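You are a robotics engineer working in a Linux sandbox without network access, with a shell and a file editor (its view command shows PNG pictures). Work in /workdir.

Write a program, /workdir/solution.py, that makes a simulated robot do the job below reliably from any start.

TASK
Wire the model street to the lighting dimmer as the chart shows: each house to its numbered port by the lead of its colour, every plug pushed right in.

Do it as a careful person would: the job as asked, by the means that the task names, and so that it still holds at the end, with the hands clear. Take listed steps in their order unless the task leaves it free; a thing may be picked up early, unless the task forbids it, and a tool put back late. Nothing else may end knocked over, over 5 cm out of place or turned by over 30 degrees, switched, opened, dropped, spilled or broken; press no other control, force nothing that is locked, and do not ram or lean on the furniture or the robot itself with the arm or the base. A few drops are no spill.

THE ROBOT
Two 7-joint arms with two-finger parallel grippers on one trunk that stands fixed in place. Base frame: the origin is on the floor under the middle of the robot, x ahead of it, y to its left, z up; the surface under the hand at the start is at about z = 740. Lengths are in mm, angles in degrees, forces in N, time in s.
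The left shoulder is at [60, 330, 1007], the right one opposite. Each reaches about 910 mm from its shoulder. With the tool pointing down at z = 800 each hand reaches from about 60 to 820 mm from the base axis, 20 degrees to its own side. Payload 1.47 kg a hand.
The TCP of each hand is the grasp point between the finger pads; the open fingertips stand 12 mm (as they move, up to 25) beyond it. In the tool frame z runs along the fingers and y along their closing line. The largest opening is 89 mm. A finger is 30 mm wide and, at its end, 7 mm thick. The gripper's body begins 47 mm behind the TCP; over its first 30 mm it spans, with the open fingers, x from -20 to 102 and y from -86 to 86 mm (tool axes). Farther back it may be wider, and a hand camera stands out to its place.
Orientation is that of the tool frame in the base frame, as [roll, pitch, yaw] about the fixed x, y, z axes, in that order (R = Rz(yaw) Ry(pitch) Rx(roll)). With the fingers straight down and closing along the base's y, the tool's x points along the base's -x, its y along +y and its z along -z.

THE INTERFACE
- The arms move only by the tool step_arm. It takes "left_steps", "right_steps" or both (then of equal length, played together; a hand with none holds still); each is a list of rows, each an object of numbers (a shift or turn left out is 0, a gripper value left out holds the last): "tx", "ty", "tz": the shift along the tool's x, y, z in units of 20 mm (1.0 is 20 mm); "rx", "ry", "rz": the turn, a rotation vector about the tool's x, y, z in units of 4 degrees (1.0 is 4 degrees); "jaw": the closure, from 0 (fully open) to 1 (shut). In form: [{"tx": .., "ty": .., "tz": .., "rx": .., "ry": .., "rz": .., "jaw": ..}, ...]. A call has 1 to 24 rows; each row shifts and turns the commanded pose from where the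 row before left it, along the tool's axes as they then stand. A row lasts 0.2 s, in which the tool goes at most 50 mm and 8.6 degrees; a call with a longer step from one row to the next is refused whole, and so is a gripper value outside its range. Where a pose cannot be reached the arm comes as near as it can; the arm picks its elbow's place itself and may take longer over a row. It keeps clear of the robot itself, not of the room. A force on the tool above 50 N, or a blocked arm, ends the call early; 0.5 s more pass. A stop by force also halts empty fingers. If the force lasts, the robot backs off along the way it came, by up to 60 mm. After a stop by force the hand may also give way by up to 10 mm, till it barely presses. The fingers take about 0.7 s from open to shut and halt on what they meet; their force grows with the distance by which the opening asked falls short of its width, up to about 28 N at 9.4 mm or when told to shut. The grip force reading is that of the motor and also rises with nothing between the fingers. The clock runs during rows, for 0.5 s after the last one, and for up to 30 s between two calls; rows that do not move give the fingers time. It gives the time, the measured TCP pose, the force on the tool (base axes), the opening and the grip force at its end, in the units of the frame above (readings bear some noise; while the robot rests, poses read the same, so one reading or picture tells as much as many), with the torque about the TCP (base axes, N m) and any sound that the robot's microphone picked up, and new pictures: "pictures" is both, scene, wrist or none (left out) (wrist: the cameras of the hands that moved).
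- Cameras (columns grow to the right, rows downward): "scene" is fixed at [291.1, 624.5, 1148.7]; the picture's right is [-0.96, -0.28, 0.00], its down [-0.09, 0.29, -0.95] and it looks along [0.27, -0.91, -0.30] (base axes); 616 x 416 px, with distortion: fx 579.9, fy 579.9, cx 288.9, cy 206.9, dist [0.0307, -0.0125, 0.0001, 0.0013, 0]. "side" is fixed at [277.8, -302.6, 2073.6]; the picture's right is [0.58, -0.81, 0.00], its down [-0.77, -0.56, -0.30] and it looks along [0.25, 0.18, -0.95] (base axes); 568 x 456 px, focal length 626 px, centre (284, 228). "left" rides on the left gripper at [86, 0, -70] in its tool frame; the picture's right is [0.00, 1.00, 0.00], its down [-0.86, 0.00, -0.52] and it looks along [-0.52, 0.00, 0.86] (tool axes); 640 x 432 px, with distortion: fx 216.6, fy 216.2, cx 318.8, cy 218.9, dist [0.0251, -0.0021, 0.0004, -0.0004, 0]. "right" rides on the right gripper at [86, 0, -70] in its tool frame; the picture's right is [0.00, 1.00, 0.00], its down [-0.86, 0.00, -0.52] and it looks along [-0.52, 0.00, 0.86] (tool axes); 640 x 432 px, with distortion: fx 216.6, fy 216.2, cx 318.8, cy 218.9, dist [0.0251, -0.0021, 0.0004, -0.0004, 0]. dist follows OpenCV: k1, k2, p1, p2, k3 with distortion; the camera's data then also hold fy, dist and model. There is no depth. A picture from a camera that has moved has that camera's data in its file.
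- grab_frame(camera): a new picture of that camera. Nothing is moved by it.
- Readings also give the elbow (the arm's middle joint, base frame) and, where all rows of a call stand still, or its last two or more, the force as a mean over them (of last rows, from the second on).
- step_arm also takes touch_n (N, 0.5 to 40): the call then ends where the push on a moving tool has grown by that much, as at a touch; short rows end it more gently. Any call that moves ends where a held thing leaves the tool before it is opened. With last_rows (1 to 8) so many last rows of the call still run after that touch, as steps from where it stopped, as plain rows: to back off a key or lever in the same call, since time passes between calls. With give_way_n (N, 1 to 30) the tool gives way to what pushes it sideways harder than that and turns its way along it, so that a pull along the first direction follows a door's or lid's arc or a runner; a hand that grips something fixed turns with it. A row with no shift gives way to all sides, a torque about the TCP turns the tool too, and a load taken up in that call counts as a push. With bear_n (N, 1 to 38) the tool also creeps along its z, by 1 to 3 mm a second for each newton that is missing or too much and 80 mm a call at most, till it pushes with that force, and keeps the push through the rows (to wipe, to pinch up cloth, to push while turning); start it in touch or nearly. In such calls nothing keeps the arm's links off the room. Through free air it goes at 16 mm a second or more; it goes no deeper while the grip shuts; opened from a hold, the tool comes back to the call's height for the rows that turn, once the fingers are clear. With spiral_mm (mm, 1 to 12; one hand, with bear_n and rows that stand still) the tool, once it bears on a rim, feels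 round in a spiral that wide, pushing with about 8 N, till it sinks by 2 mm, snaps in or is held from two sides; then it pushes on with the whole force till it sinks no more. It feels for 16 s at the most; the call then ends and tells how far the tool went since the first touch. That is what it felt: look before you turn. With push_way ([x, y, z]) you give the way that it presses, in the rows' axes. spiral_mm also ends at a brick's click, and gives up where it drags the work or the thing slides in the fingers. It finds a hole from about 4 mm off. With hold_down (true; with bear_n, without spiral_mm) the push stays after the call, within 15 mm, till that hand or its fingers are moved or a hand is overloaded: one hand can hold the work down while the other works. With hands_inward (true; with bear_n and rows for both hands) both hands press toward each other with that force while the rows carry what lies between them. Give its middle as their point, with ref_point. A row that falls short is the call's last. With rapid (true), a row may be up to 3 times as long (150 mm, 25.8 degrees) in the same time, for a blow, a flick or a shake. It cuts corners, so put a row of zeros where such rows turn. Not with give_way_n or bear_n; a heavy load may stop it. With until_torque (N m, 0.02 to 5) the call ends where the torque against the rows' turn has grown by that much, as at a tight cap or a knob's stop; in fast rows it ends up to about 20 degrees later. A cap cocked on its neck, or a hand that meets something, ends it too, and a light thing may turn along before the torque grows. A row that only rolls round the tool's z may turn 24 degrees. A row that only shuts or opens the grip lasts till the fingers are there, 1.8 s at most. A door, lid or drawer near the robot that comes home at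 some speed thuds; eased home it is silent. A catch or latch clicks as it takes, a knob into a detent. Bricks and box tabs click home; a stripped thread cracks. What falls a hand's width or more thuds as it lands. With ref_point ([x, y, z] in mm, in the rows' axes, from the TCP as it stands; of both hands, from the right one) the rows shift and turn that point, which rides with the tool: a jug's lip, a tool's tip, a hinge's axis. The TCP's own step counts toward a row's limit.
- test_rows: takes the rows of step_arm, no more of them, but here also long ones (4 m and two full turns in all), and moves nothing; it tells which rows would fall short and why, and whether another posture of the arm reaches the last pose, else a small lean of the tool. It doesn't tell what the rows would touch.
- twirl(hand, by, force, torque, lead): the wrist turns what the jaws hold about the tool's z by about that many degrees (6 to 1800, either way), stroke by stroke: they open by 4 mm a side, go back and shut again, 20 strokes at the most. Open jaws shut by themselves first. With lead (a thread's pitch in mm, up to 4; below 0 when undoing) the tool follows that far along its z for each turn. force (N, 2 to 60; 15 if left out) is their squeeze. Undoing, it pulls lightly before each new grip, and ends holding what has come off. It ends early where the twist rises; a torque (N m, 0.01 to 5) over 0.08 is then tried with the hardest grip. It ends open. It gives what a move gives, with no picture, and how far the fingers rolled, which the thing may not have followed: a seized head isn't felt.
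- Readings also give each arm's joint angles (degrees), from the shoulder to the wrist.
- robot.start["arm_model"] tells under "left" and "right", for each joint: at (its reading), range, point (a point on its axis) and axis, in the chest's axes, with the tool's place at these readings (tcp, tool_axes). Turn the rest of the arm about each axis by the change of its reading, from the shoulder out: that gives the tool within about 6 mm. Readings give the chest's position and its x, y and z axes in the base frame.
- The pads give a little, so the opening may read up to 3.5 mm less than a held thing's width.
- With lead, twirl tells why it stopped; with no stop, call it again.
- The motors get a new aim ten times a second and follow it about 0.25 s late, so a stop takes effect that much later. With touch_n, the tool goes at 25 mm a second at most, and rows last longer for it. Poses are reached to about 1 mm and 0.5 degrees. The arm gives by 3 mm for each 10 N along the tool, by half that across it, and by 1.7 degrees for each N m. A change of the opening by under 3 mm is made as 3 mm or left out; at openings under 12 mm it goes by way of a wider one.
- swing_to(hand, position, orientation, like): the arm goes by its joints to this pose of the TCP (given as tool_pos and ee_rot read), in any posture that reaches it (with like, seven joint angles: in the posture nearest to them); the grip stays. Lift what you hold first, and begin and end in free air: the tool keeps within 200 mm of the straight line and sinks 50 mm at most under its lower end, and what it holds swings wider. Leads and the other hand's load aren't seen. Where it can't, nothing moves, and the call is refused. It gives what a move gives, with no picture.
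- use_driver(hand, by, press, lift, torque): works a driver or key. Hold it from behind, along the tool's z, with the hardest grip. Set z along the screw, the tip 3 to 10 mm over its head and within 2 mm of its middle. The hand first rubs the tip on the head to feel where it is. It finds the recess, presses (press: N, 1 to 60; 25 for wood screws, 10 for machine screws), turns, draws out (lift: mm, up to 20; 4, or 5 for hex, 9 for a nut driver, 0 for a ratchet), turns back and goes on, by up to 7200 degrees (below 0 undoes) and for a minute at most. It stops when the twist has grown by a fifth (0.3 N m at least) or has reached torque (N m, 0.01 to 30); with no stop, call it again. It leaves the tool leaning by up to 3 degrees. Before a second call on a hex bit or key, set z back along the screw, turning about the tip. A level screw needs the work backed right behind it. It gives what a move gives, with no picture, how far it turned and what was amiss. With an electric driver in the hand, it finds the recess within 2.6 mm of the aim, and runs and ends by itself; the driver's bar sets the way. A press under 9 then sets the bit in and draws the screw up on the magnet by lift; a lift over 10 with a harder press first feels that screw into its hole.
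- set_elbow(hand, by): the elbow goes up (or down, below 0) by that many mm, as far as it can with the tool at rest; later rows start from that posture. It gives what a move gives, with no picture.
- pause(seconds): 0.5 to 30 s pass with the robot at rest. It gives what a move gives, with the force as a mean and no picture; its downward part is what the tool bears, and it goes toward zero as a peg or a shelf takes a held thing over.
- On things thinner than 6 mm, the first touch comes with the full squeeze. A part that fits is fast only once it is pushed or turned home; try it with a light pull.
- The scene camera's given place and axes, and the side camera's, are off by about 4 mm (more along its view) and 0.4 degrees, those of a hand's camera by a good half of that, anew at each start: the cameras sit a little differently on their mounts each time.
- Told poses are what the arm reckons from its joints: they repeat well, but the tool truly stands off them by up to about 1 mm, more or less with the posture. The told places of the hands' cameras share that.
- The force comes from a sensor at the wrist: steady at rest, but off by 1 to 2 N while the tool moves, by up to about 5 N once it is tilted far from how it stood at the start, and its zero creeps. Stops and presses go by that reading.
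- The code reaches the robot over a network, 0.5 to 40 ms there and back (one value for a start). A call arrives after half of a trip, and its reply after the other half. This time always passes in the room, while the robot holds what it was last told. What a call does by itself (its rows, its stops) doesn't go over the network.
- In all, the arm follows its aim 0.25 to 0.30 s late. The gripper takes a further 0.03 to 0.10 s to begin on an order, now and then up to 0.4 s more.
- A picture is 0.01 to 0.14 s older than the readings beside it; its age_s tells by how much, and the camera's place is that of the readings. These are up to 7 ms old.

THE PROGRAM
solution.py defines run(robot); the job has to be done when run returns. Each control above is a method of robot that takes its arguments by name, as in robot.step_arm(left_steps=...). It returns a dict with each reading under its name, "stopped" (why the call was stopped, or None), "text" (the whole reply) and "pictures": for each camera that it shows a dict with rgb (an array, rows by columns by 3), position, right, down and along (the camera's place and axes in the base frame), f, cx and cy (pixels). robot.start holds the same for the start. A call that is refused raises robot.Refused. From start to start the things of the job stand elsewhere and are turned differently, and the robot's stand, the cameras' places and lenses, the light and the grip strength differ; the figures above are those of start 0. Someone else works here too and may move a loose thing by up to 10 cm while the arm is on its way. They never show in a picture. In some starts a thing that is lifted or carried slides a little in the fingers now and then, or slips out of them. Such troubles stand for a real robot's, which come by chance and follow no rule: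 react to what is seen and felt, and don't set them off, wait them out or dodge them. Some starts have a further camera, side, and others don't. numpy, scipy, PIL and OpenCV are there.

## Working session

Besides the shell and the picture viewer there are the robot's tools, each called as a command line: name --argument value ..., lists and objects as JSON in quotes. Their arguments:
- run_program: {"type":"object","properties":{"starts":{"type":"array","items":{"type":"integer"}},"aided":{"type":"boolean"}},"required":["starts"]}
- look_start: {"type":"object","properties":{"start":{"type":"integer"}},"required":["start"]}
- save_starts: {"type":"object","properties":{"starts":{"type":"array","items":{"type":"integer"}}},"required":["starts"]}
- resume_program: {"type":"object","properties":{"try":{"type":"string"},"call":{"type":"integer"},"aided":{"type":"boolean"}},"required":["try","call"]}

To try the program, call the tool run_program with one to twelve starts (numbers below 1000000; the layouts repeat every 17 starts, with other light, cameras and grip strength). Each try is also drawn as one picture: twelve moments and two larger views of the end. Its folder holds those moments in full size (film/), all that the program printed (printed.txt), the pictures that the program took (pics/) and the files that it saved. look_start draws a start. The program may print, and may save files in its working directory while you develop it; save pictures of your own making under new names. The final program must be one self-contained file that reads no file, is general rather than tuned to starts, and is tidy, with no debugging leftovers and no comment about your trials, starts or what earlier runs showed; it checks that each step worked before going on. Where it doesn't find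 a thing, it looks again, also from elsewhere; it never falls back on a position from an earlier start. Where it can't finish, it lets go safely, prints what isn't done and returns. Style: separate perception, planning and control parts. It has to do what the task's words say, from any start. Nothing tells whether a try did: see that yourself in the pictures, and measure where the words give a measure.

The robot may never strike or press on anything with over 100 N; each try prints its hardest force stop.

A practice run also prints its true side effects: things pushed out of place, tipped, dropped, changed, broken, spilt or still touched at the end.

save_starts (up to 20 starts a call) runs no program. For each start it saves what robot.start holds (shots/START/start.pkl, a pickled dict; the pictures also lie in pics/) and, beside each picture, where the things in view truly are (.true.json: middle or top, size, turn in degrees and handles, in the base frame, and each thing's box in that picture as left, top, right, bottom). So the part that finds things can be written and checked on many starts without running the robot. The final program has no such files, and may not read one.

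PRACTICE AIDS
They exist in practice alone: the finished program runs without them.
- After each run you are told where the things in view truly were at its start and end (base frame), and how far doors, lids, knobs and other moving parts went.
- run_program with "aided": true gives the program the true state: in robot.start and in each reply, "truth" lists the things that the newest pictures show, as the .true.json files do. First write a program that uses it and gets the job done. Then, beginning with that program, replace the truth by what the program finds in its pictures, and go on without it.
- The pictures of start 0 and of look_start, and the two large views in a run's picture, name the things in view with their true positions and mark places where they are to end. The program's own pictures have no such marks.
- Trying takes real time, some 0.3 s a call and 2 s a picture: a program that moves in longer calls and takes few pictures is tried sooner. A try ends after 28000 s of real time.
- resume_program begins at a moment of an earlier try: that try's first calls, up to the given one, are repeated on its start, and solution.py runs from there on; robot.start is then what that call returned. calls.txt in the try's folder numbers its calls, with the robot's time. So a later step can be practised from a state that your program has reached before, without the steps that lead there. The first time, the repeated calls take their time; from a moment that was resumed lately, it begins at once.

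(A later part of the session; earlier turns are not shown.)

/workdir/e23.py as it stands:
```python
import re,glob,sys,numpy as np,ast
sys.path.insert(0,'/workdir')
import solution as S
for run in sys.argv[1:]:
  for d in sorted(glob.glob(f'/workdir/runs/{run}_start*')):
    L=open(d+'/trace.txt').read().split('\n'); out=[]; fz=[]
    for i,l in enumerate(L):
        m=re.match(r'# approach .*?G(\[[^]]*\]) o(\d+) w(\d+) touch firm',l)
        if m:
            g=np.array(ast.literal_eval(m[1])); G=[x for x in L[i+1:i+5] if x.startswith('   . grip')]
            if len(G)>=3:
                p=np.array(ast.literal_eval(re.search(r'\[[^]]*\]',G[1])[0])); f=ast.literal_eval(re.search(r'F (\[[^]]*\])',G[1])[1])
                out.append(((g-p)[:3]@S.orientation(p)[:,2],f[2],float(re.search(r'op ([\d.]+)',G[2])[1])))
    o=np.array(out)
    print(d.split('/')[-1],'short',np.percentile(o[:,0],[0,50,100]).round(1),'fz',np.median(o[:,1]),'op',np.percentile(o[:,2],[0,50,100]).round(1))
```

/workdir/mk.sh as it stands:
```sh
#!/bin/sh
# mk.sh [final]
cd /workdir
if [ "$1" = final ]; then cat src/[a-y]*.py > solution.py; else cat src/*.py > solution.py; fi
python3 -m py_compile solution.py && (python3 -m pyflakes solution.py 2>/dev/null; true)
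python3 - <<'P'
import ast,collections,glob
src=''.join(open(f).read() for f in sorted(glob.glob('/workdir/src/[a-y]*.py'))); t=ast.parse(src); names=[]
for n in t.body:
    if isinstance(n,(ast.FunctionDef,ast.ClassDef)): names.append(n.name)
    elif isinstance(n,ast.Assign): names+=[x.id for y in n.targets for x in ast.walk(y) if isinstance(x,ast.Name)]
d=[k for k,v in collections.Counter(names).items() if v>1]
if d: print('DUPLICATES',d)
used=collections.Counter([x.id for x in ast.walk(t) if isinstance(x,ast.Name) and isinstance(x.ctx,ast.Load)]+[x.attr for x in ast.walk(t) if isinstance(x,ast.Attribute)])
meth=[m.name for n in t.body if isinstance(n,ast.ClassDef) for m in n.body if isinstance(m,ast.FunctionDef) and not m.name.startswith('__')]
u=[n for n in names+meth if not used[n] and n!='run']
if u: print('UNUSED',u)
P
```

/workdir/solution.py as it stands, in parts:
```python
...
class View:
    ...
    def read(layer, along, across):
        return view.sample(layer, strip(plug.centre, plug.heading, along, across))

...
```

run_program --starts '[213,218,211,214,67,107,228,230,235,231]'

```text
start 213: the program ran to its end; ended at 595 s after 285 calls; force stops 0; side effects: none; picture: runs/037_start213/film.png
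truly, at the start (base frame, mm): red lead middle [548.0, 7.0, 743.0]; red jack plug middle [499.0, -112.0, 746.0], turned 146.0 degrees; red jack plug middle [459.0, -87.0, 746.0], turned 149.0 degrees; yellow lead middle [556.0, -400.0, 743.0]; yellow jack plug middle [554.0, -272.0, 746.0], turned -4.0 degrees; yellow jack plug middle [599.0, -277.0, 746.0], turned -10.0 degrees; green lead middle [571.0, -44.0, 743.0]; green jack plug middle [627.0, -165.0, 746.0], turned -167.0 degrees; green jack plug middle [579.0, -168.0, 746.0], turned -162.0 degrees; blue lead middle [501.0, -339.0, 742.0]; blue jack plug middle [464.0, -215.0, 746.0], turned 7.0 degrees; blue jack plug middle [509.0, -210.0, 746.0], turned 5.0 degrees; flat card box inner wall middle [573.0, 194.0, 741.0], turned to 0.0 degrees (shut 90.0, open 0.0); flat card box left front ear middle [467.0, 248.0, 741.0], turned to -0.0 degrees (shut 90.0, open 0.0); flat card box wall top middle [573.0, 221.0, 741.0], turned to -0.0 degrees (shut 90.0, open 0.0); flat card box front wall middle [573.0, 249.0, 741.0], turned to -0.0 degrees (shut 90.0, open 0.0)
truly, at the end (base frame, mm): red lead middle [601.0, -69.0, 759.0]; red jack plug middle [657.0, -246.0, 774.0], turned -90.0 degrees; red jack plug middle [657.0, 66.0, 774.0], turned -90.0 degrees; yellow lead middle [576.0, -115.0, 760.0]; yellow jack plug middle [657.0, 6.0, 774.0], turned -90.0 degrees; yellow jack plug middle [657.0, -196.0, 774.0], turned -90.0 degrees; green lead middle [558.0, -199.0, 753.0]; green jack plug middle [657.0, -54.0, 774.0], turned -90.0 degrees; green jack plug middle [657.0, -346.0, 774.0], turned -90.0 degrees; blue lead middle [561.0, -192.0, 766.0]; blue jack plug middle [657.0, -296.0, 774.0],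 turned -90.0 degrees; blue jack plug middle [657.0, -114.0, 774.0], turned -90.0 degrees; flat card box inner wall middle [573.0, 194.0, 741.0], turned to 0.0 degrees (shut 90.0, open 0.0); wiring chart middle [921.0, -228.0, 873.0], turned -99.0 degrees; flat card box wall top middle [573.0, 221.0, 741.0], turned to -0.0 degrees (shut 90.0, open 0.0)
truly, parts that move: flat card box inner wall turns from 90 (shut) to 0 (open) degrees: 0 at the start, 0 to 0 on the way, 0 at the end; flat card box left front ear turns from 90 (shut) to 0 (open) degrees: -0 at the start, -0 to -0 on the way, -0 at the end; flat card box wall top turns from 90 (shut) to 0 (open) degrees: -0 at the start, -0 to -0 on the way, -0 at the end; flat card box front wall turns from 90 (shut) to 0 (open) degrees: -0 at the start, -0 to -0 on the way, -0 at the end; flat card box right front ear turns from 90 (shut) to 0 (open) degrees: -0 at the start, -0 to -0 on the way, -0 at the end

start 218: the program ran to its end; ended at 573 s after 265 calls; force stops 0; side effects: none; picture: runs/037_start218/film.png
truly, at the start (base frame, mm): red lead middle [475.0, 100.0, 742.0]; red jack plug middle [490.0, -22.0, 746.0], turned 179.0 degrees; red jack plug middle [444.0, -21.0, 746.0], turned 179.0 degrees; yellow lead middle [562.0, -409.0, 742.0]; yellow jack plug middle [597.0, -285.0, 746.0], turned -26.0 degrees; yellow jack plug middle [638.0, -305.0, 746.0], turned -26.0 degrees; green lead middle [623.0, 77.0, 742.0]; green jack plug middle [640.0, -51.0, 746.0], turned 178.0 degrees; green jack plug middle [595.0, -49.0, 746.0], turned 177.0 degrees; blue lead middle [533.0, -274.0, 742.0]; blue jack plug middle [486.0, -165.0, 746.0], turned 31.0 degrees; blue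 jack plug middle [525.0, -142.0, 746.0], turned 31.0 degrees; flat card box left front ear middle [467.0, 248.0, 741.0], turned to -0.0 degrees (shut 90.0, open 0.0); flat card box inner wall middle [573.0, 194.0, 741.0], turned to -0.0 degrees (shut 90.0, open 0.0); flat card box wall top middle [573.0, 221.0, 741.0], turned to -0.0 degrees (shut 90.0, open 0.0); flat card box front wall middle [573.0, 249.0, 741.0], turned to 0.0 degrees (shut 90.0, open 0.0)
truly, at the end (base frame, mm): red lead middle [561.0, -94.0, 753.0]; red jack plug middle [657.0, 66.0, 774.0], turned -90.0 degrees; red jack plug middle [657.0, -246.0, 774.0], turned -90.0 degrees; yellow lead middle [616.0, -119.0, 762.0]; yellow jack plug middle [657.0, 6.0, 774.0], turned -90.0 degrees; yellow jack plug middle [657.0, -196.0, 774.0], turned -90.0 degrees; green lead middle [578.0, -212.0, 754.0]; green jack plug middle [657.0, -54.0, 774.0], turned -90.0 degrees; green jack plug middle [657.0, -346.0, 774.0], turned -90.0 degrees; blue lead middle [587.0, -202.0, 758.0]; blue jack plug middle [657.0, -114.0, 774.0], turned -90.0 degrees; blue jack plug middle [657.0, -296.0, 774.0], turned -90.0 degrees; wiring chart middle [908.0, -198.0, 873.0], turned -92.0 degrees; flat card box inner wall middle [573.0, 194.0, 741.0], turned to 0.0 degrees (shut 90.0, open 0.0); flat card box wall top middle [573.0, 221.0, 741.0], turned to 0.0 degrees (shut 90.0, open 0.0)
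truly, parts that move: flat card box left front ear turns from 90 (shut) to 0 (open) degrees: -0 at the start, -0 to -0 on the way, 0 at the end; flat card box inner wall turns from 90 (shut) to 0 (open) degrees: -0 at the start, -0 to -0 on the way, 0 at the end; flat card box wall top turns from 90 (shut) to 0 (open) degrees: -0 at the start, -0 to -0 on the way, 0 at the end; flat card box front wall turns from 90 (shut) to 0 (open) degrees: 0 at the start, 0 to 0 on the way, -0 at the end; flat card box right front ear turns from 90 (shut) to 0 (open) degrees: -0 at the start, -0 to -0 on the way, 0 at the end

start 211: the program ran to its end; ended at 650 s after 307 calls; force stops 0; side effects: none; picture: runs/037_start211/film.png
truly, at the start (base frame, mm): red lead middle [540.0, 80.0, 743.0]; red jack plug middle [514.0, -47.0, 746.0], turned 158.0 degrees; red jack plug middle [471.0, -27.0, 746.0], turned 160.0 degrees; yellow lead middle [562.0, -421.0, 743.0]; yellow jack plug middle [549.0, -294.0, 746.0], turned -26.0 degrees; yellow jack plug middle [589.0, -313.0, 746.0], turned -26.0 degrees; green lead middle [502.0, 53.0, 743.0]; green jack plug middle [602.0, -31.0, 746.0], turned -141.0 degrees; green jack plug middle [566.0, -58.0, 746.0], turned -143.0 degrees; blue lead middle [601.0, -339.0, 742.0]; blue jack plug middle [582.0, -211.0, 746.0], turned -2.0 degrees; blue jack plug middle [628.0, -212.0, 746.0], turned -2.0 degrees; flat card box inner wall middle [573.0, 194.0, 741.0], turned to 0.0 degrees (shut 90.0, open 0.0); flat card box left front ear middle [467.0, 248.0, 741.0], turned to -0.0 degrees (shut 90.0, open 0.0); flat card box wall top middle [573.0, 221.0, 741.0], turned to -0.0 degrees (shut 90.0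, open 0.0); flat card box front wall middle [573.0, 249.0, 741.0], turned to -0.0 degrees (shut 90.0, open 0.0)
truly, at the end (base frame, mm): red lead middle [616.0, -70.0, 753.0]; red jack plug middle [657.0, -246.0, 774.0], turned -90.0 degrees; red jack plug middle [657.0, 66.0, 774.0], turned -90.0 degrees; yellow lead middle [604.0, -155.0, 769.0]; yellow jack plug middle [657.0, 6.0, 774.0], turned -90.0 degrees; yellow jack plug middle [657.0, -196.0, 774.0], turned -90.0 degrees; green lead middle [568.0, -189.0, 756.0]; green jack plug middle [657.0, -54.0, 774.0], turned -90.0 degrees; green jack plug middle [657.0, -346.0, 774.0], turned -91.0 degrees; blue lead middle [570.0, -213.0, 752.0]; blue jack plug middle [657.0, -114.0, 774.0], turned -90.0 degrees; blue jack plug middle [657.0, -296.0, 774.0], turned -90.0 degrees; flat card box inner wall middle [573.0, 194.0, 741.0], turned to 0.0 degrees (shut 90.0, open 0.0); wiring chart middle [917.0, -225.0, 873.0], turned -101.0 degrees; flat card box wall top middle [573.0, 221.0, 741.0], turned to -0.0 degrees (shut 90.0, open 0.0)
truly, parts that move: flat card box inner wall turns from 90 (shut) to 0 (open) degrees: 0 at the start, 0 to 0 on the way, 0 at the end; flat card box left front ear turns from 90 (shut) to 0 (open) degrees: -0 at the start, -0 to -0 on the way, -0 at the end; flat card box wall top turns from 90 (shut) to 0 (open) degrees: -0 at the start, -0 to -0 on the way, -0 at the end; flat card box front wall turns from 90 (shut) to 0 (open) degrees: -0 at the start, -0 to -0 on the way, -0 at the end; flat card box right front ear turns from 90 (shut) to 0 (open) degrees: -0 at the start, -0 to -0 on the way, -0 at the end
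Trying again: the fingers landed on something.

start 214: the program ran to its end; ended at 787 s after 370 calls; force stops 0; side effects: none; picture: runs/037_start214/film.png
truly, at the start (base frame, mm): red lead middle [433.0, 42.0, 742.0]; red jack plug middle [409.0, -84.0, 746.0], turned 159.0 degrees; red jack plug middle [366.0, -68.0, 746.0], turned 159.0 degrees; yellow lead middle [513.0, -287.0, 743.0]; yellow jack plug middle [509.0, -157.0, 746.0], turned -14.0 degrees; yellow jack plug middle [555.0, -166.0, 746.0], turned -6.0 degrees; green lead middle [529.0, 48.0, 742.0]; green jack plug middle [536.0, -83.0, 746.0], turned 163.0 degrees; green jack plug middle [493.0, -70.0, 746.0], turned 163.0 degrees; blue lead middle [505.0, -355.0, 743.0]; blue jack plug middle [470.0, -233.0, 746.0], turned 6.0 degrees; blue jack plug middle [515.0, -225.0, 746.0], turned -2.0 degrees; flat card box inner wall middle [473.0, 194.0, 741.0], turned to 0.0 degrees (shut 90.0, open 0.0); wiring chart middle [757.0, -73.0, 873.0], turned -89.0 degrees; flat card box wall top middle [473.0, 221.0, 741.0], turned to -0.0 degrees (shut 90.0, open 0.0); flat card box front wall middle [473.0, 249.0, 741.0], turned to -0.0 degrees (shut 90.0, open 0.0)
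truly, at the end (base frame, mm): red lead middle [463.0, -91.0, 757.0]; red jack plug middle [557.0, 66.0, 774.0], turned -90.0 degrees; red jack plug middle [557.0, -246.0, 774.0], turned -90.0 degrees; yellow lead middle [541.0, -125.0, 752.0]; yellow jack plug middle [557.0, -196.0, 774.0], turned -90.0 degrees; yellow jack plug middle [557.0, 6.0, 774.0], turned -89.0 degrees; green lead middle [509.0, -153.0, 768.0]; green jack plug middle [557.0, -54.0, 774.0], turned -91.0 degrees; green jack plug middle [557.0, -346.0, 774.0], turned -91.0 degrees; blue lead middle [460.0, -235.0, 761.0]; blue jack plug middle [557.0, -114.0, 774.0], turned -90.0 degrees; blue jack plug middle [557.0, -296.0, 774.0], turned -89.0 degrees; wiring chart middle [757.0, -73.0, 873.0], turned -89.0 degrees; flat card box inner wall middle [473.0, 194.0, 741.0], turned to 0.0 degrees (shut 90.0, open 0.0); flat card box wall top middle [473.0, 221.0, 741.0], turned to 0.0 degrees (shut 90.0, open 0.0)
truly, parts that move: flat card box inner wall turns from 90 (shut) to 0 (open) degrees: 0 at the start, 0 to 0 on the way, 0 at the end; flat card box wall top turns from 90 (shut) to 0 (open) degrees: -0 at the start, -0 to -0 on the way, 0 at the end; flat card box front wall turns from 90 (shut) to 0 (open) degrees: -0 at the start, -0 to -0 on the way, -0 at the end; flat card box left front ear turns from 90 (shut) to 0 (open) degrees: -0 at the start, -0 to -0 on the way, 0 at the end; flat card box right front ear turns from 90 (shut) to 0 (open) degrees: -0 at the start, -0 to -0 on the way, 0 at the end
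Trying again: the arm has no room to move the blue plug.
Trying again: the fingers do not hold what they should.
Trying again: the blue plug is no longer where it was.
Trying again: the blue plug is no longer where it was.

start 67: the program ran to its end; ended at 511 s after 257 calls; force stops 0; side effects: none; picture: runs/037_start67/film.png
truly, at the start (base frame, mm): red lead middle [479.0, 125.0, 742.0]; red jack plug middle [523.0, 1.0, 746.0], turned 171.0 degrees; red jack plug middle [478.0, 8.0, 746.0], turned 171.0 degrees; yellow lead middle [548.0, -359.0, 742.0]; yellow jack plug middle [572.0, -228.0, 746.0], turned -38.0 degrees; yellow jack plug middle [607.0, -255.0, 746.0], turned -38.0 degrees; green lead middle [604.0, 79.0, 742.0]; green jack plug middle [610.0, -53.0, 746.0], turned 150.0 degrees; green jack plug middle [571.0, -30.0, 746.0], turned 150.0 degrees; blue lead middle [473.0, -440.0, 743.0]; blue jack plug middle [446.0, -335.0, 746.0], turned 13.0 degrees; blue jack plug middle [490.0, -325.0, 746.0], turned 13.0 degrees; flat card box inner wall middle [573.0, 194.0, 741.0], turned to 0.0 degrees (shut 90.0, open 0.0); flat card box left front ear middle [467.0, 248.0, 741.0], turned to -0.0 degrees (shut 90.0, open 0.0); flat card box wall top middle [573.0, 221.0, 741.0], turned to 0.0 degrees (shut 90.0, open 0.0); flat card box front wall middle [573.0, 249.0, 741.0], turned to -0.0 degrees (shut 90.0, open 0.0)
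truly, at the end (base frame, mm): red lead middle [589.0, -87.0, 762.0]; red jack plug middle [657.0, -246.0, 774.0], turned -91.0 degrees; red jack plug middle [657.0, 66.0, 774.0], turned -90.0 degrees; yellow lead middle [560.0, -113.0, 756.0]; yellow jack plug middle [657.0, 6.0, 774.0], turned -90.0 degrees; yellow jack plug middle [657.0, -196.0, 774.0], turned -90.0 degrees; green lead middle [557.0, -196.0, 752.0]; green jack plug middle [657.0, -54.0, 774.0], turned -90.0 degrees; green jack plug middle [657.0, -346.0, 774.0], turned -90.0 degrees; blue lead middle [628.0, -148.0, 762.0]; blue jack plug middle [657.0, -296.0, 774.0], turned -90.0 degrees; blue jack plug middle [657.0, -114.0, 774.0], turned -90.0 degrees; flat card box inner wall middle [573.0, 194.0, 741.0], turned to 0.0 degrees (shut 90.0, open 0.0); wiring chart middle [923.0, -163.0, 873.0], turned -73.0 degrees; flat card box wall top middle [573.0, 221.0, 741.0], turned to 0.0 degrees (shut 90.0, open 0.0)
truly, parts that move: flat card box inner wall turns from 90 (shut) to 0 (open) degrees: 0 at the start, 0 to 0 on the way, 0 at the end; flat card box left front ear turns from 90 (shut) to 0 (open) degrees: -0 at the start, -0 to -0 on the way, -0 at the end; flat card box wall top turns from 90 (shut) to 0 (open) degrees: 0 at the start, 0 to 0 on the way, 0 at the end; flat card box front wall turns from 90 (shut) to 0 (open) degrees: -0 at the start, -0 to -0 on the way, -0 at the end; flat card box right front ear turns from 90 (shut) to 0 (open) degrees: -0 at the start, -0 to -0 on the way, -0 at the end

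start 107: the program ran to its end; ended at 647 s after 303 calls; force stops 0; side effects: none; picture: runs/037_start107/film.png
truly, at the start (base frame, mm): red lead middle [454.0, 34.0, 742.0]; red jack plug middle [500.0, -87.0, 746.0], turned -169.0 degrees; red jack plug middle [455.0, -95.0, 746.0], turned -169.0 degrees; yellow lead middle [517.0, -396.0, 742.0]; yellow jack plug middle [482.0, -271.0, 746.0], turned 6.0 degrees; yellow jack plug middle [527.0, -267.0, 746.0], turned 6.0 degrees; green lead middle [620.0, -7.0, 742.0]; green jack plug middle [628.0, -139.0, 746.0], turned 161.0 degrees; green jack plug middle [585.0, -125.0, 746.0], turned 161.0 degrees; blue lead middle [528.0, -304.0, 743.0]; blue jack plug middle [479.0, -184.0, 746.0], turned 10.0 degrees; blue jack plug middle [525.0, -175.0, 746.0], turned 11.0 degrees; flat card box inner wall middle [573.0, 194.0, 741.0], turned to 0.0 degrees (shut 90.0, open 0.0); flat card box wall top middle [573.0, 221.0, 741.0], turned to -0.0 degrees (shut 90.0, open 0.0); flat card box front wall middle [573.0, 249.0, 741.0], turned to -0.0 degrees (shut 90.0, open 0.0); flat card box left front ear middle [467.0, 248.0, 741.0], turned to -0.0 degrees (shut 90.0, open 0.0)
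truly, at the end (base frame, mm): red lead middle [585.0, -73.0, 753.0]; red jack plug middle [657.0, -246.0, 774.0], turned -90.0 degrees; red jack plug middle [657.0, 66.0, 774.0], turned -90.0 degrees; yellow lead middle [575.0, -139.0, 759.0]; yellow jack plug middle [657.0, 6.0, 774.0], turned -91.0 degrees; yellow jack plug middle [657.0, -196.0, 774.0], turned -90.0 degrees; green lead middle [559.0, -195.0, 754.0]; green jack plug middle [657.0, -54.0, 774.0], turned -90.0 degrees; green jack plug middle [657.0, -346.0, 774.0], turned -90.0 degrees; blue lead middle [542.0, -202.0, 753.0]; blue jack plug middle [657.0, -114.0, 774.0], turned -90.0 degrees; blue jack plug middle [657.0, -296.0, 774.0], turned -90.0 degrees; wiring chart middle [877.0, -126.0, 873.0], turned -90.0 degrees; flat card box inner wall middle [573.0, 194.0, 741.0], turned to 0.0 degrees (shut 90.0, open 0.0); flat card box wall top middle [573.0, 221.0, 741.0], turned to -0.0 degrees (shut 90.0, open 0.0)
truly, parts that move: flat card box inner wall turns from 90 (shut) to 0 (open) degrees: 0 at the start, 0 to 0 on the way, 0 at the end; flat card box wall top turns from 90 (shut) to 0 (open) degrees: -0 at the start, -0 to -0 on the way, -0 at the end; flat card box front wall turns from 90 (shut) to 0 (open) degrees: -0 at the start, -0 to -0 on the way, -0 at the end; flat card box left front ear turns from 90 (shut) to 0 (open) degrees: -0 at the start, -0 to -0 on the way, -0 at the end; flat card box right front ear turns from 90 (shut) to 0 (open) degrees: -0 at the start, -0 to -0 on the way, -0 at the end

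start 228: the program ran to its end; ended at 617 s after 290 calls; force stops 0; side effects: none; picture: runs/037_start228/film.png
truly, at the start (base frame, mm): red lead middle [540.0, 80.0, 743.0]; red jack plug middle [514.0, -47.0, 746.0], turned 158.0 degrees; red jack plug middle [471.0, -27.0, 746.0], turned 160.0 degrees; yellow lead middle [562.0, -421.0, 743.0]; yellow jack plug middle [549.0, -294.0, 746.0], turned -26.0 degrees; yellow jack plug middle [589.0, -313.0, 746.0], turned -26.0 degrees; green lead middle [502.0, 53.0, 743.0]; green jack plug middle [602.0, -31.0, 746.0], turned -141.0 degrees; green jack plug middle [566.0, -58.0, 746.0], turned -143.0 degrees; blue lead middle [601.0, -339.0, 742.0]; blue jack plug middle [582.0, -211.0, 746.0], turned -2.0 degrees; blue jack plug middle [628.0, -212.0, 746.0], turned -2.0 degrees; flat card box inner wall middle [573.0, 194.0, 741.0], turned to 0.0 degrees (shut 90.0, open 0.0); flat card box left front ear middle [467.0, 248.0, 741.0], turned to -0.0 degrees (shut 90.0, open 0.0); flat card box wall top middle [573.0, 221.0, 741.0], turned to -0.0 degrees (shut 90.0, open 0.0); flat card box front wall middle [573.0, 249.0, 741.0], turned to -0.0 degrees (shut 90.0, open 0.0)
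truly, at the end (base frame, mm): red lead middle [602.0, -71.0, 755.0]; red jack plug middle [657.0, -246.0, 774.0], turned -91.0 degrees; red jack plug middle [657.0, 66.0, 774.0], turned -90.0 degrees; yellow lead middle [571.0, -114.0, 755.0]; yellow jack plug middle [657.0, 6.0, 774.0], turned -90.0 degrees; yellow jack plug middle [657.0, -196.0, 774.0], turned -90.0 degrees; green lead middle [556.0, -196.0, 754.0]; green jack plug middle [657.0, -54.0, 774.0], turned -90.0 degrees; green jack plug middle [657.0, -346.0, 774.0], turned -90.0 degrees; blue lead middle [542.0, -225.0, 751.0]; blue jack plug middle [657.0, -114.0, 774.0], turned -90.0 degrees; blue jack plug middle [657.0, -296.0, 774.0], turned -90.0 degrees; flat card box inner wall middle [573.0, 194.0, 741.0], turned to 0.0 degrees (shut 90.0, open 0.0); wiring chart middle [917.0, -225.0, 873.0], turned -101.0 degrees; flat card box wall top middle [573.0, 221.0, 741.0], turned to -0.0 degrees (shut 90.0, open 0.0)
truly, parts that move: flat card box inner wall turns from 90 (shut) to 0 (open) degrees: 0 at the start, 0 to 0 on the way, 0 at the end; flat card box left front ear turns from 90 (shut) to 0 (open) degrees: -0 at the start, -0 to -0 on the way, -0 at the end; flat card box wall top turns from 90 (shut) to 0 (open) degrees: -0 at the start, -0 to -0 on the way, -0 at the end; flat card box front wall turns from 90 (shut) to 0 (open) degrees: -0 at the start, -0 to -0 on the way, -0 at the end; flat card box right front ear turns from 90 (shut) to 0 (open) degrees: -0 at the start, -0 to -0 on the way, -0 at the end
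Trying again: there is no room to grasp the yellow plug.

start 230: the program ran to its end; ended at 622 s after 297 calls; force stops 0; side effects: none; picture: runs/037_start230/film.png
truly, at the start (base frame, mm): red lead middle [548.0, 7.0, 743.0]; red jack plug middle [499.0, -112.0, 746.0], turned 146.0 degrees; red jack plug middle [459.0, -87.0, 746.0], turned 149.0 degrees; yellow lead middle [556.0, -400.0, 743.0]; yellow jack plug middle [554.0, -272.0, 746.0], turned -4.0 degrees; yellow jack plug middle [599.0, -277.0, 746.0], turned -10.0 degrees; green lead middle [571.0, -44.0, 743.0]; green jack plug middle [627.0, -165.0, 746.0], turned -167.0 degrees; green jack plug middle [579.0, -168.0, 746.0], turned -162.0 degrees; blue lead middle [501.0, -339.0, 742.0]; blue jack plug middle [464.0, -215.0, 746.0], turned 7.0 degrees; blue jack plug middle [509.0, -210.0, 746.0], turned 5.0 degrees; flat card box left front ear middle [467.0, 248.0, 741.0], turned to -0.0 degrees (shut 90.0, open 0.0); flat card box inner wall middle [573.0, 194.0, 741.0], turned to 0.0 degrees (shut 90.0, open 0.0); flat card box wall top middle [573.0, 221.0, 741.0], turned to -0.0 degrees (shut 90.0, open 0.0); flat card box front wall middle [573.0, 249.0, 741.0], turned to -0.0 degrees (shut 90.0, open 0.0)
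truly, at the end (base frame, mm): red lead middle [600.0, -71.0, 761.0]; red jack plug middle [657.0, -246.0, 774.0], turned -90.0 degrees; red jack plug middle [657.0, 66.0, 774.0], turned -90.0 degrees; yellow lead middle [577.0, -113.0, 760.0]; yellow jack plug middle [657.0, 6.0, 774.0], turned -90.0 degrees; yellow jack plug middle [657.0, -196.0, 774.0], turned -90.0 degrees; green lead middle [558.0, -199.0, 753.0]; green jack plug middle [657.0, -54.0, 774.0], turned -90.0 degrees; green jack plug middle [657.0, -346.0, 774.0], turned -90.0 degrees; blue lead middle [553.0, -197.0, 764.0]; blue jack plug middle [657.0, -296.0, 774.0], turned -90.0 degrees; blue jack plug middle [657.0, -114.0, 774.0], turned -90.0 degrees; flat card box inner wall middle [573.0, 194.0, 741.0], turned to 0.0 degrees (shut 90.0, open 0.0); wiring chart middle [921.0, -228.0, 873.0], turned -99.0 degrees; flat card box wall top middle [573.0, 221.0, 741.0], turned to -0.0 degrees (shut 90.0, open 0.0)
truly, parts that move: flat card box left front ear turns from 90 (shut) to 0 (open) degrees: -0 at the start, -0 to -0 on the way, -0 at the end; flat card box inner wall turns from 90 (shut) to 0 (open) degrees: 0 at the start, 0 to 0 on the way, 0 at the end; flat card box wall top turns from 90 (shut) to 0 (open) degrees: -0 at the start, -0 to -0 on the way, -0 at the end; flat card box front wall turns from 90 (shut) to 0 (open) degrees: -0 at the start, -0 to -0 on the way, -0 at the end; flat card box right front ear turns from 90 (shut) to 0 (open) degrees: -0 at the start, -0 to -0 on the way, -0 at the end

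start 235: the program ran to its end; ended at 567 s after 275 calls; force stops 0; side effects: none; picture: runs/037_start235/film.png
truly, at the start (base frame, mm): red lead middle [475.0, 100.0, 742.0]; red jack plug middle [490.0, -22.0, 746.0], turned 179.0 degrees; red jack plug middle [444.0, -21.0, 746.0], turned 179.0 degrees; yellow lead middle [562.0, -409.0, 742.0]; yellow jack plug middle [597.0, -285.0, 746.0], turned -26.0 degrees; yellow jack plug middle [638.0, -305.0, 746.0], turned -26.0 degrees; green lead middle [623.0, 77.0, 742.0]; green jack plug middle [640.0, -51.0, 746.0], turned 178.0 degrees; green jack plug middle [595.0, -49.0, 746.0], turned 177.0 degrees; blue lead middle [533.0, -274.0, 742.0]; blue jack plug middle [486.0, -165.0, 746.0], turned 31.0 degrees; blue jack plug middle [525.0, -142.0, 746.0], turned 31.0 degrees; flat card box inner wall middle [573.0, 194.0, 741.0], turned to -0.0 degrees (shut 90.0, open 0.0); flat card box left front ear middle [467.0, 248.0, 741.0], turned to -0.0 degrees (shut 90.0, open 0.0); flat card box wall top middle [573.0, 221.0, 741.0], turned to -0.0 degrees (shut 90.0, open 0.0); flat card box front wall middle [573.0, 249.0, 741.0], turned to 0.0 degrees (shut 90.0, open 0.0)
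truly, at the end (base frame, mm): red lead middle [605.0, -72.0, 754.0]; red jack plug middle [657.0, -246.0, 774.0], turned -90.0 degrees; red jack plug middle [657.0, 66.0, 774.0], turned -90.0 degrees; yellow lead middle [606.0, -121.0, 768.0]; yellow jack plug middle [657.0, 6.0, 774.0], turned -90.0 degrees; yellow jack plug middle [657.0, -196.0, 774.0], turned -90.0 degrees; green lead middle [557.0, -197.0, 751.0]; green jack plug middle [657.0, -54.0, 774.0], turned -90.0 degrees; green jack plug middle [657.0, -346.0, 774.0], turned -90.0 degrees; blue lead middle [626.0, -236.0, 765.0]; blue jack plug middle [657.0, -296.0, 774.0], turned -90.0 degrees; blue jack plug middle [657.0, -114.0, 774.0], turned -90.0 degrees; wiring chart middle [908.0, -198.0, 873.0], turned -92.0 degrees; flat card box inner wall middle [573.0, 194.0, 741.0], turned to 0.0 degrees (shut 90.0, open 0.0); flat card box wall top middle [573.0, 221.0, 741.0], turned to 0.0 degrees (shut 90.0, open 0.0)
truly, parts that move: flat card box inner wall turns from 90 (shut) to 0 (open) degrees: -0 at the start, -0 to -0 on the way, 0 at the end; flat card box left front ear turns from 90 (shut) to 0 (open) degrees: -0 at the start, -0 to -0 on the way, 0 at the end; flat card box wall top turns from 90 (shut) to 0 (open) degrees: -0 at the start, -0 to -0 on the way, 0 at the end; flat card box front wall turns from 90 (shut) to 0 (open) degrees: 0 at the start, 0 to 0 on the way, -0 at the end; flat card box right front ear turns from 90 (shut) to 0 (open) degrees: -0 at the start, -0 to -0 on the way, 0 at the end

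start 231: the program ran to its end; ended at 651 s after 308 calls; force stops 0; side effects: none; picture: runs/037_start231/film.png
truly, at the start (base frame, mm): red lead middle [433.0, 42.0, 742.0]; red jack plug middle [409.0, -84.0, 746.0], turned 159.0 degrees; red jack plug middle [366.0, -68.0, 746.0], turned 159.0 degrees; yellow lead middle [513.0, -287.0, 743.0]; yellow jack plug middle [509.0, -157.0, 746.0], turned -14.0 degrees; yellow jack plug middle [555.0, -166.0, 746.0], turned -6.0 degrees; green lead middle [529.0, 48.0, 742.0]; green jack plug middle [536.0, -83.0, 746.0], turned 163.0 degrees; green jack plug middle [493.0, -70.0, 746.0], turned 163.0 degrees; blue lead middle [505.0, -355.0, 743.0]; blue jack plug middle [470.0, -233.0, 746.0], turned 6.0 degrees; blue jack plug middle [515.0, -225.0, 746.0], turned -2.0 degrees; flat card box inner wall middle [473.0, 194.0, 741.0], turned to 0.0 degrees (shut 90.0, open 0.0); flat card box wall top middle [473.0, 221.0, 741.0], turned to -0.0 degrees (shut 90.0, open 0.0); flat card box left front ear middle [367.0, 248.0, 741.0], turned to -0.0 degrees (shut 90.0, open 0.0); flat card box front wall middle [473.0, 249.0, 741.0], turned to -0.0 degrees (shut 90.0, open 0.0)
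truly, at the end (base frame, mm): red lead middle [463.0, -91.0, 755.0]; red jack plug middle [557.0, 66.0, 774.0], turned -90.0 degrees; red jack plug middle [557.0, -246.0, 774.0], turned -90.0 degrees; yellow lead middle [524.0, -130.0, 759.0]; yellow jack plug middle [557.0, -196.0, 774.0], turned -90.0 degrees; yellow jack plug middle [557.0, 6.0, 774.0], turned -89.0 degrees; green lead middle [501.0, -160.0, 757.0]; green jack plug middle [557.0, -54.0, 774.0], turned -90.0 degrees; green jack plug middle [557.0, -346.0, 774.0], turned -91.0 degrees; blue lead middle [483.0, -196.0, 752.0]; blue jack plug middle [557.0, -114.0, 774.0], turned -90.0 degrees; blue jack plug middle [557.0, -296.0, 774.0], turned -90.0 degrees; wiring chart middle [757.0, -73.0, 873.0], turned -89.0 degrees; flat card box inner wall middle [473.0, 194.0, 741.0], turned to 0.0 degrees (shut 90.0, open 0.0); flat card box wall top middle [473.0, 221.0, 741.0], turned to 0.0 degrees (shut 90.0, open 0.0)
truly, parts that move: flat card box inner wall turns from 90 (shut) to 0 (open) degrees: 0 at the start, 0 to 0 on the way, 0 at the end; flat card box wall top turns from 90 (shut) to 0 (open) degrees: -0 at the start, -0 to -0 on the way, 0 at the end; flat card box left front ear turns from 90 (shut) to 0 (open) degrees: -0 at the start, -0 to -0 on the way, 0 at the end; flat card box front wall turns from 90 (shut) to 0 (open) degrees: -0 at the start, -0 to -0 on the way, -0 at the end; flat card box right front ear turns from 90 (shut) to 0 (open) degrees: -0 at the start, -0 to -0 on the way, 0 at the end
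```

```bash
cd /workdir; rm -rf src_v037; cp -r src src_v037; python3 sm.py 037 | cut -c1-900; python3 e23.py 037 | cut -c1-70; python3 e24.py 037 | tail -9
```

```text
037_start107 647.2 T1.52 T1.42 ^ | g l20 >-53 ^ | g spiral >-345 ^ | r spiral >-245 ^ | r >66 ^ | b:L4 18,-12 ^ | b >-295 ^ | b:L12hi e-11 42,18 ^ | b >-113 ^ | y:L12 e15 6,12 ^ | y spiral >-195 ^ | y:L4 0,-66 ^ | y t263 >6 
   gaps -1.0 -0.7 -0.2 -0.8 -0.4 -0.9 0.1 -0.2 (1)
037_start211 649.7 T0.43 T0.43 ^ | b l-15 >-296 ^ | b t272 >-114 ^ | g >-54 ^ | g >-346 ^ ^ | y:L12hi e-36 !the fingers landed on something. ^ | y:L4 -90,42 ^ | r >66 ^ | r >-246 ^ | y:L12 e-15 short touch:slide -54,48 ^ | y:L4 touch:slide -18,-54 ^ | y >-196 ^ | y t332 >6 
   gaps -1.3 -0.5 -0.4 -0.7 -0.0 -0.6 0.6 0.4 (1)
037_start213 595.4 T3.22 T2.92 ^ | g l15 spiral >-54 ^ | g >-346 ^ | y >-196 ^ 6,12 ^ | y t285 >6 ^ | b >-296 ^ | b:L4 -42,-36 ^ | b t243 spiral >-114 ^ | r spiral >66 ^ | r:L12 -12,24 ^ | r >-246 
   gaps -1.0 -0.8 -0.5 -1.6 -0.9 -1.8 -0.3 -0.5 (1)
037_start214 787.3 T1.33 T1.03 ^ | g l20 >-52 ^ | g:L12 -6,-18 ^ -30,66 ^ | y l-15 t274 >8 ^ | y >-195 ^ | g >-345 ^ | b t263 >-112 ^ | r >68 ^ | r spiral >-245 ^ ^ !the arm has no room to move the blue plug. ^ DRAW ^ | b:L7 e-49 !the fingers do not hold what they should. ^ !the blue plug is no longer where it was. ^ !the blue plug is no longer where it was. ^ | b:L4 e-60 -12,-30 ^ | b spiral >-295 
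   gaps -0.8 -0.9 -0.1 -0.4 0.7 0.2(q0.69) 0.7 1.4 (2)
037_start218 572.6 T0.22 T-0.08 ^ | y l-20 >-196 ^ | y t288 >6 ^ | g >-346 ^ | g:L4 e-52 -12,18 ^ | g >-54 ^ | r spiral >67 ^ | r >-246 ^ | b t250 >-114 ^ | b:L12hi e-21 12,42 ^ | b >-296 
   gaps 0.0 0.4 1.6 0.2 -1.2 -2.3 -0.3 -0.5 (1)
037_start228 617.3 T0.12 T0.22 ^ | b l-15 >-297 ^ | b spiral >-115 ^ | g >-56 ^ | g >-347 ^ | y:L4 -108,-30 ^ | y >-197 ^ | r >64 ^ | r >-247 ^ ^ !there is no room to grasp the yellow plug. ^ | y:L4 e-18 -24,-36 ^ | y e-11 t326 >4 
   gaps -1.1 -0.2 0.6 0.4 -0.7 -1.0(q0.76) -0.1 -0.2 (1)
037_start230 621.6 T0.32 T0.62 ^ | g l15 >-54 ^ | g >-347 ^ | y >-196 ^ 6,12 ^ | y t290 spiral >7 ^ | b >-296 ^ | b:L4 -42,-36 ^ | b t245 >-114 ^ | r >67 ^ -6,24 ^ ^ | r spiral >-246 
   gaps -0.3 -0.2 1.0 0.3 -0.0 -0.1 1.1 0.6 (1)
037_start231 650.7 T0.52 T0.62 ^ | g l20 spiral >-54 ^ | g:L12 -6,-18 ^ -30,66 ^ | y l-15 t274 spiral >7 ^ | y >-196 ^ | g >-346 ^ | b t264 spiral >-114 ^ touch:slide -102,72 ^ touch:slide -84,90 touch:go_up ^ | b >-296 ^ | r spiral >67 ^ | r >-246 
   gaps 0.8 0.6 2.1 1.8 -1.8 -1.8(q0.79) -1.3 -1.2 (1)
037_start235 567.2 T0.03 T0.03 ^ | g l20 >-55 ^ | g:L4 -12,-12 ^ | y l-20 >-197 ^ | y t289 >5 ^ | g >-347 ^ | r >-247 ^ | r spiral >65 ^ | b e-22 t239 spiral >-115 ^ | b:L12 e21 0,12 ^ | b >-297 
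   gaps 0.0 0.4 1.6 0.6(q0.74) -2.4 -2.7 0.1 -0.1 (1)
037_start67 511.0 T1.61 T1.51 ^ | g >-54 ^ | y >-196 ^ | y t340 >6 ^ | g:L12hi 12,-48 ^ | g >-345 ^ | b t257 >-114 ^ | b spiral >-295 ^ | r l15 >66 ^ | r >-245 
   gaps -0.3 0.1 0.7 -0.3(q0.77) -1.5 -2.0(q0.79) -1.2 -1.5 (1)
037_start107 short [1.2 1.5 2. ] fz 0.0 op [12.3 12.3 12.3]
037_start211 short [0.1 0.4 0.7] fz 1.0 op [12.  12.5 12.5]
037_start213 short [2.3 2.8 3.7] fz 0.0 op [12.1 12.1 12.4]
037_start214 short [0.  1.3 2. ] fz 0.0 op [12.  12.3 12.3]
037_start218 short [0.  0.1 0.9] fz 0.0 op [12.  12.5 12.5]
037_start228 short [-0.1  0.3  0.8] fz 1.0 op [12.2 12.5 12.5]
037_start230 short [0.5 0.6 2.8] fz 0.5 op [12.  12.2 12.4]
037_start231 short [0.1 0.7 1. ] fz 0.0 op [12.  12.5 12.5]
037_start235 short [-0.1  0.1  0.7] fz 1.0 op [11.9 12.4 12.4]
037_start67 short [1.2 1.7 2.1] fz 0.5 op [12.  12.2 12.3]
037_start67 [ 1.7  0.5  1.8  0.3  1.  -0.2 -0.6  0.4 -0.3]
cols: table, socket seen, socket felt (nominal hold), sd, spirals, x err, mount
[ 0.95  0.09  0.88  0.49  1.9   0.6  -1.28  0.91  0.39] [0.82 0.42 1.21 0.28 1.14 0.65 1.44 1.49 1.72]
[[1.   0.08 0.99]
 [0.08 1.   0.08]
 [0.99 0.08 1.  ]]
1 [0.04 0.05]
2 [ 1.46 -0.5 ]
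felt - seen 0.79 1.25 | felt - seen - table -0.15 0.56
```

```bash
cd /workdir && ./mk.sh final && wc solution.py && awk 'length>120' solution.py | wc -l && python3 -c "import ast;ast.parse(open('solution.py').read())" && grep -n -i -E "open\(|pickle|truth|debug|trace|imwrite|start [0-9]|run 0" solution.py | head -20
```

```text
 1884 10822 90360 solution.py
0
715:def trace_cord(view, plug, length=90.0):
737:        self.view, self.plug, self.cord = view, plug, trace_cord(view, plug)
```

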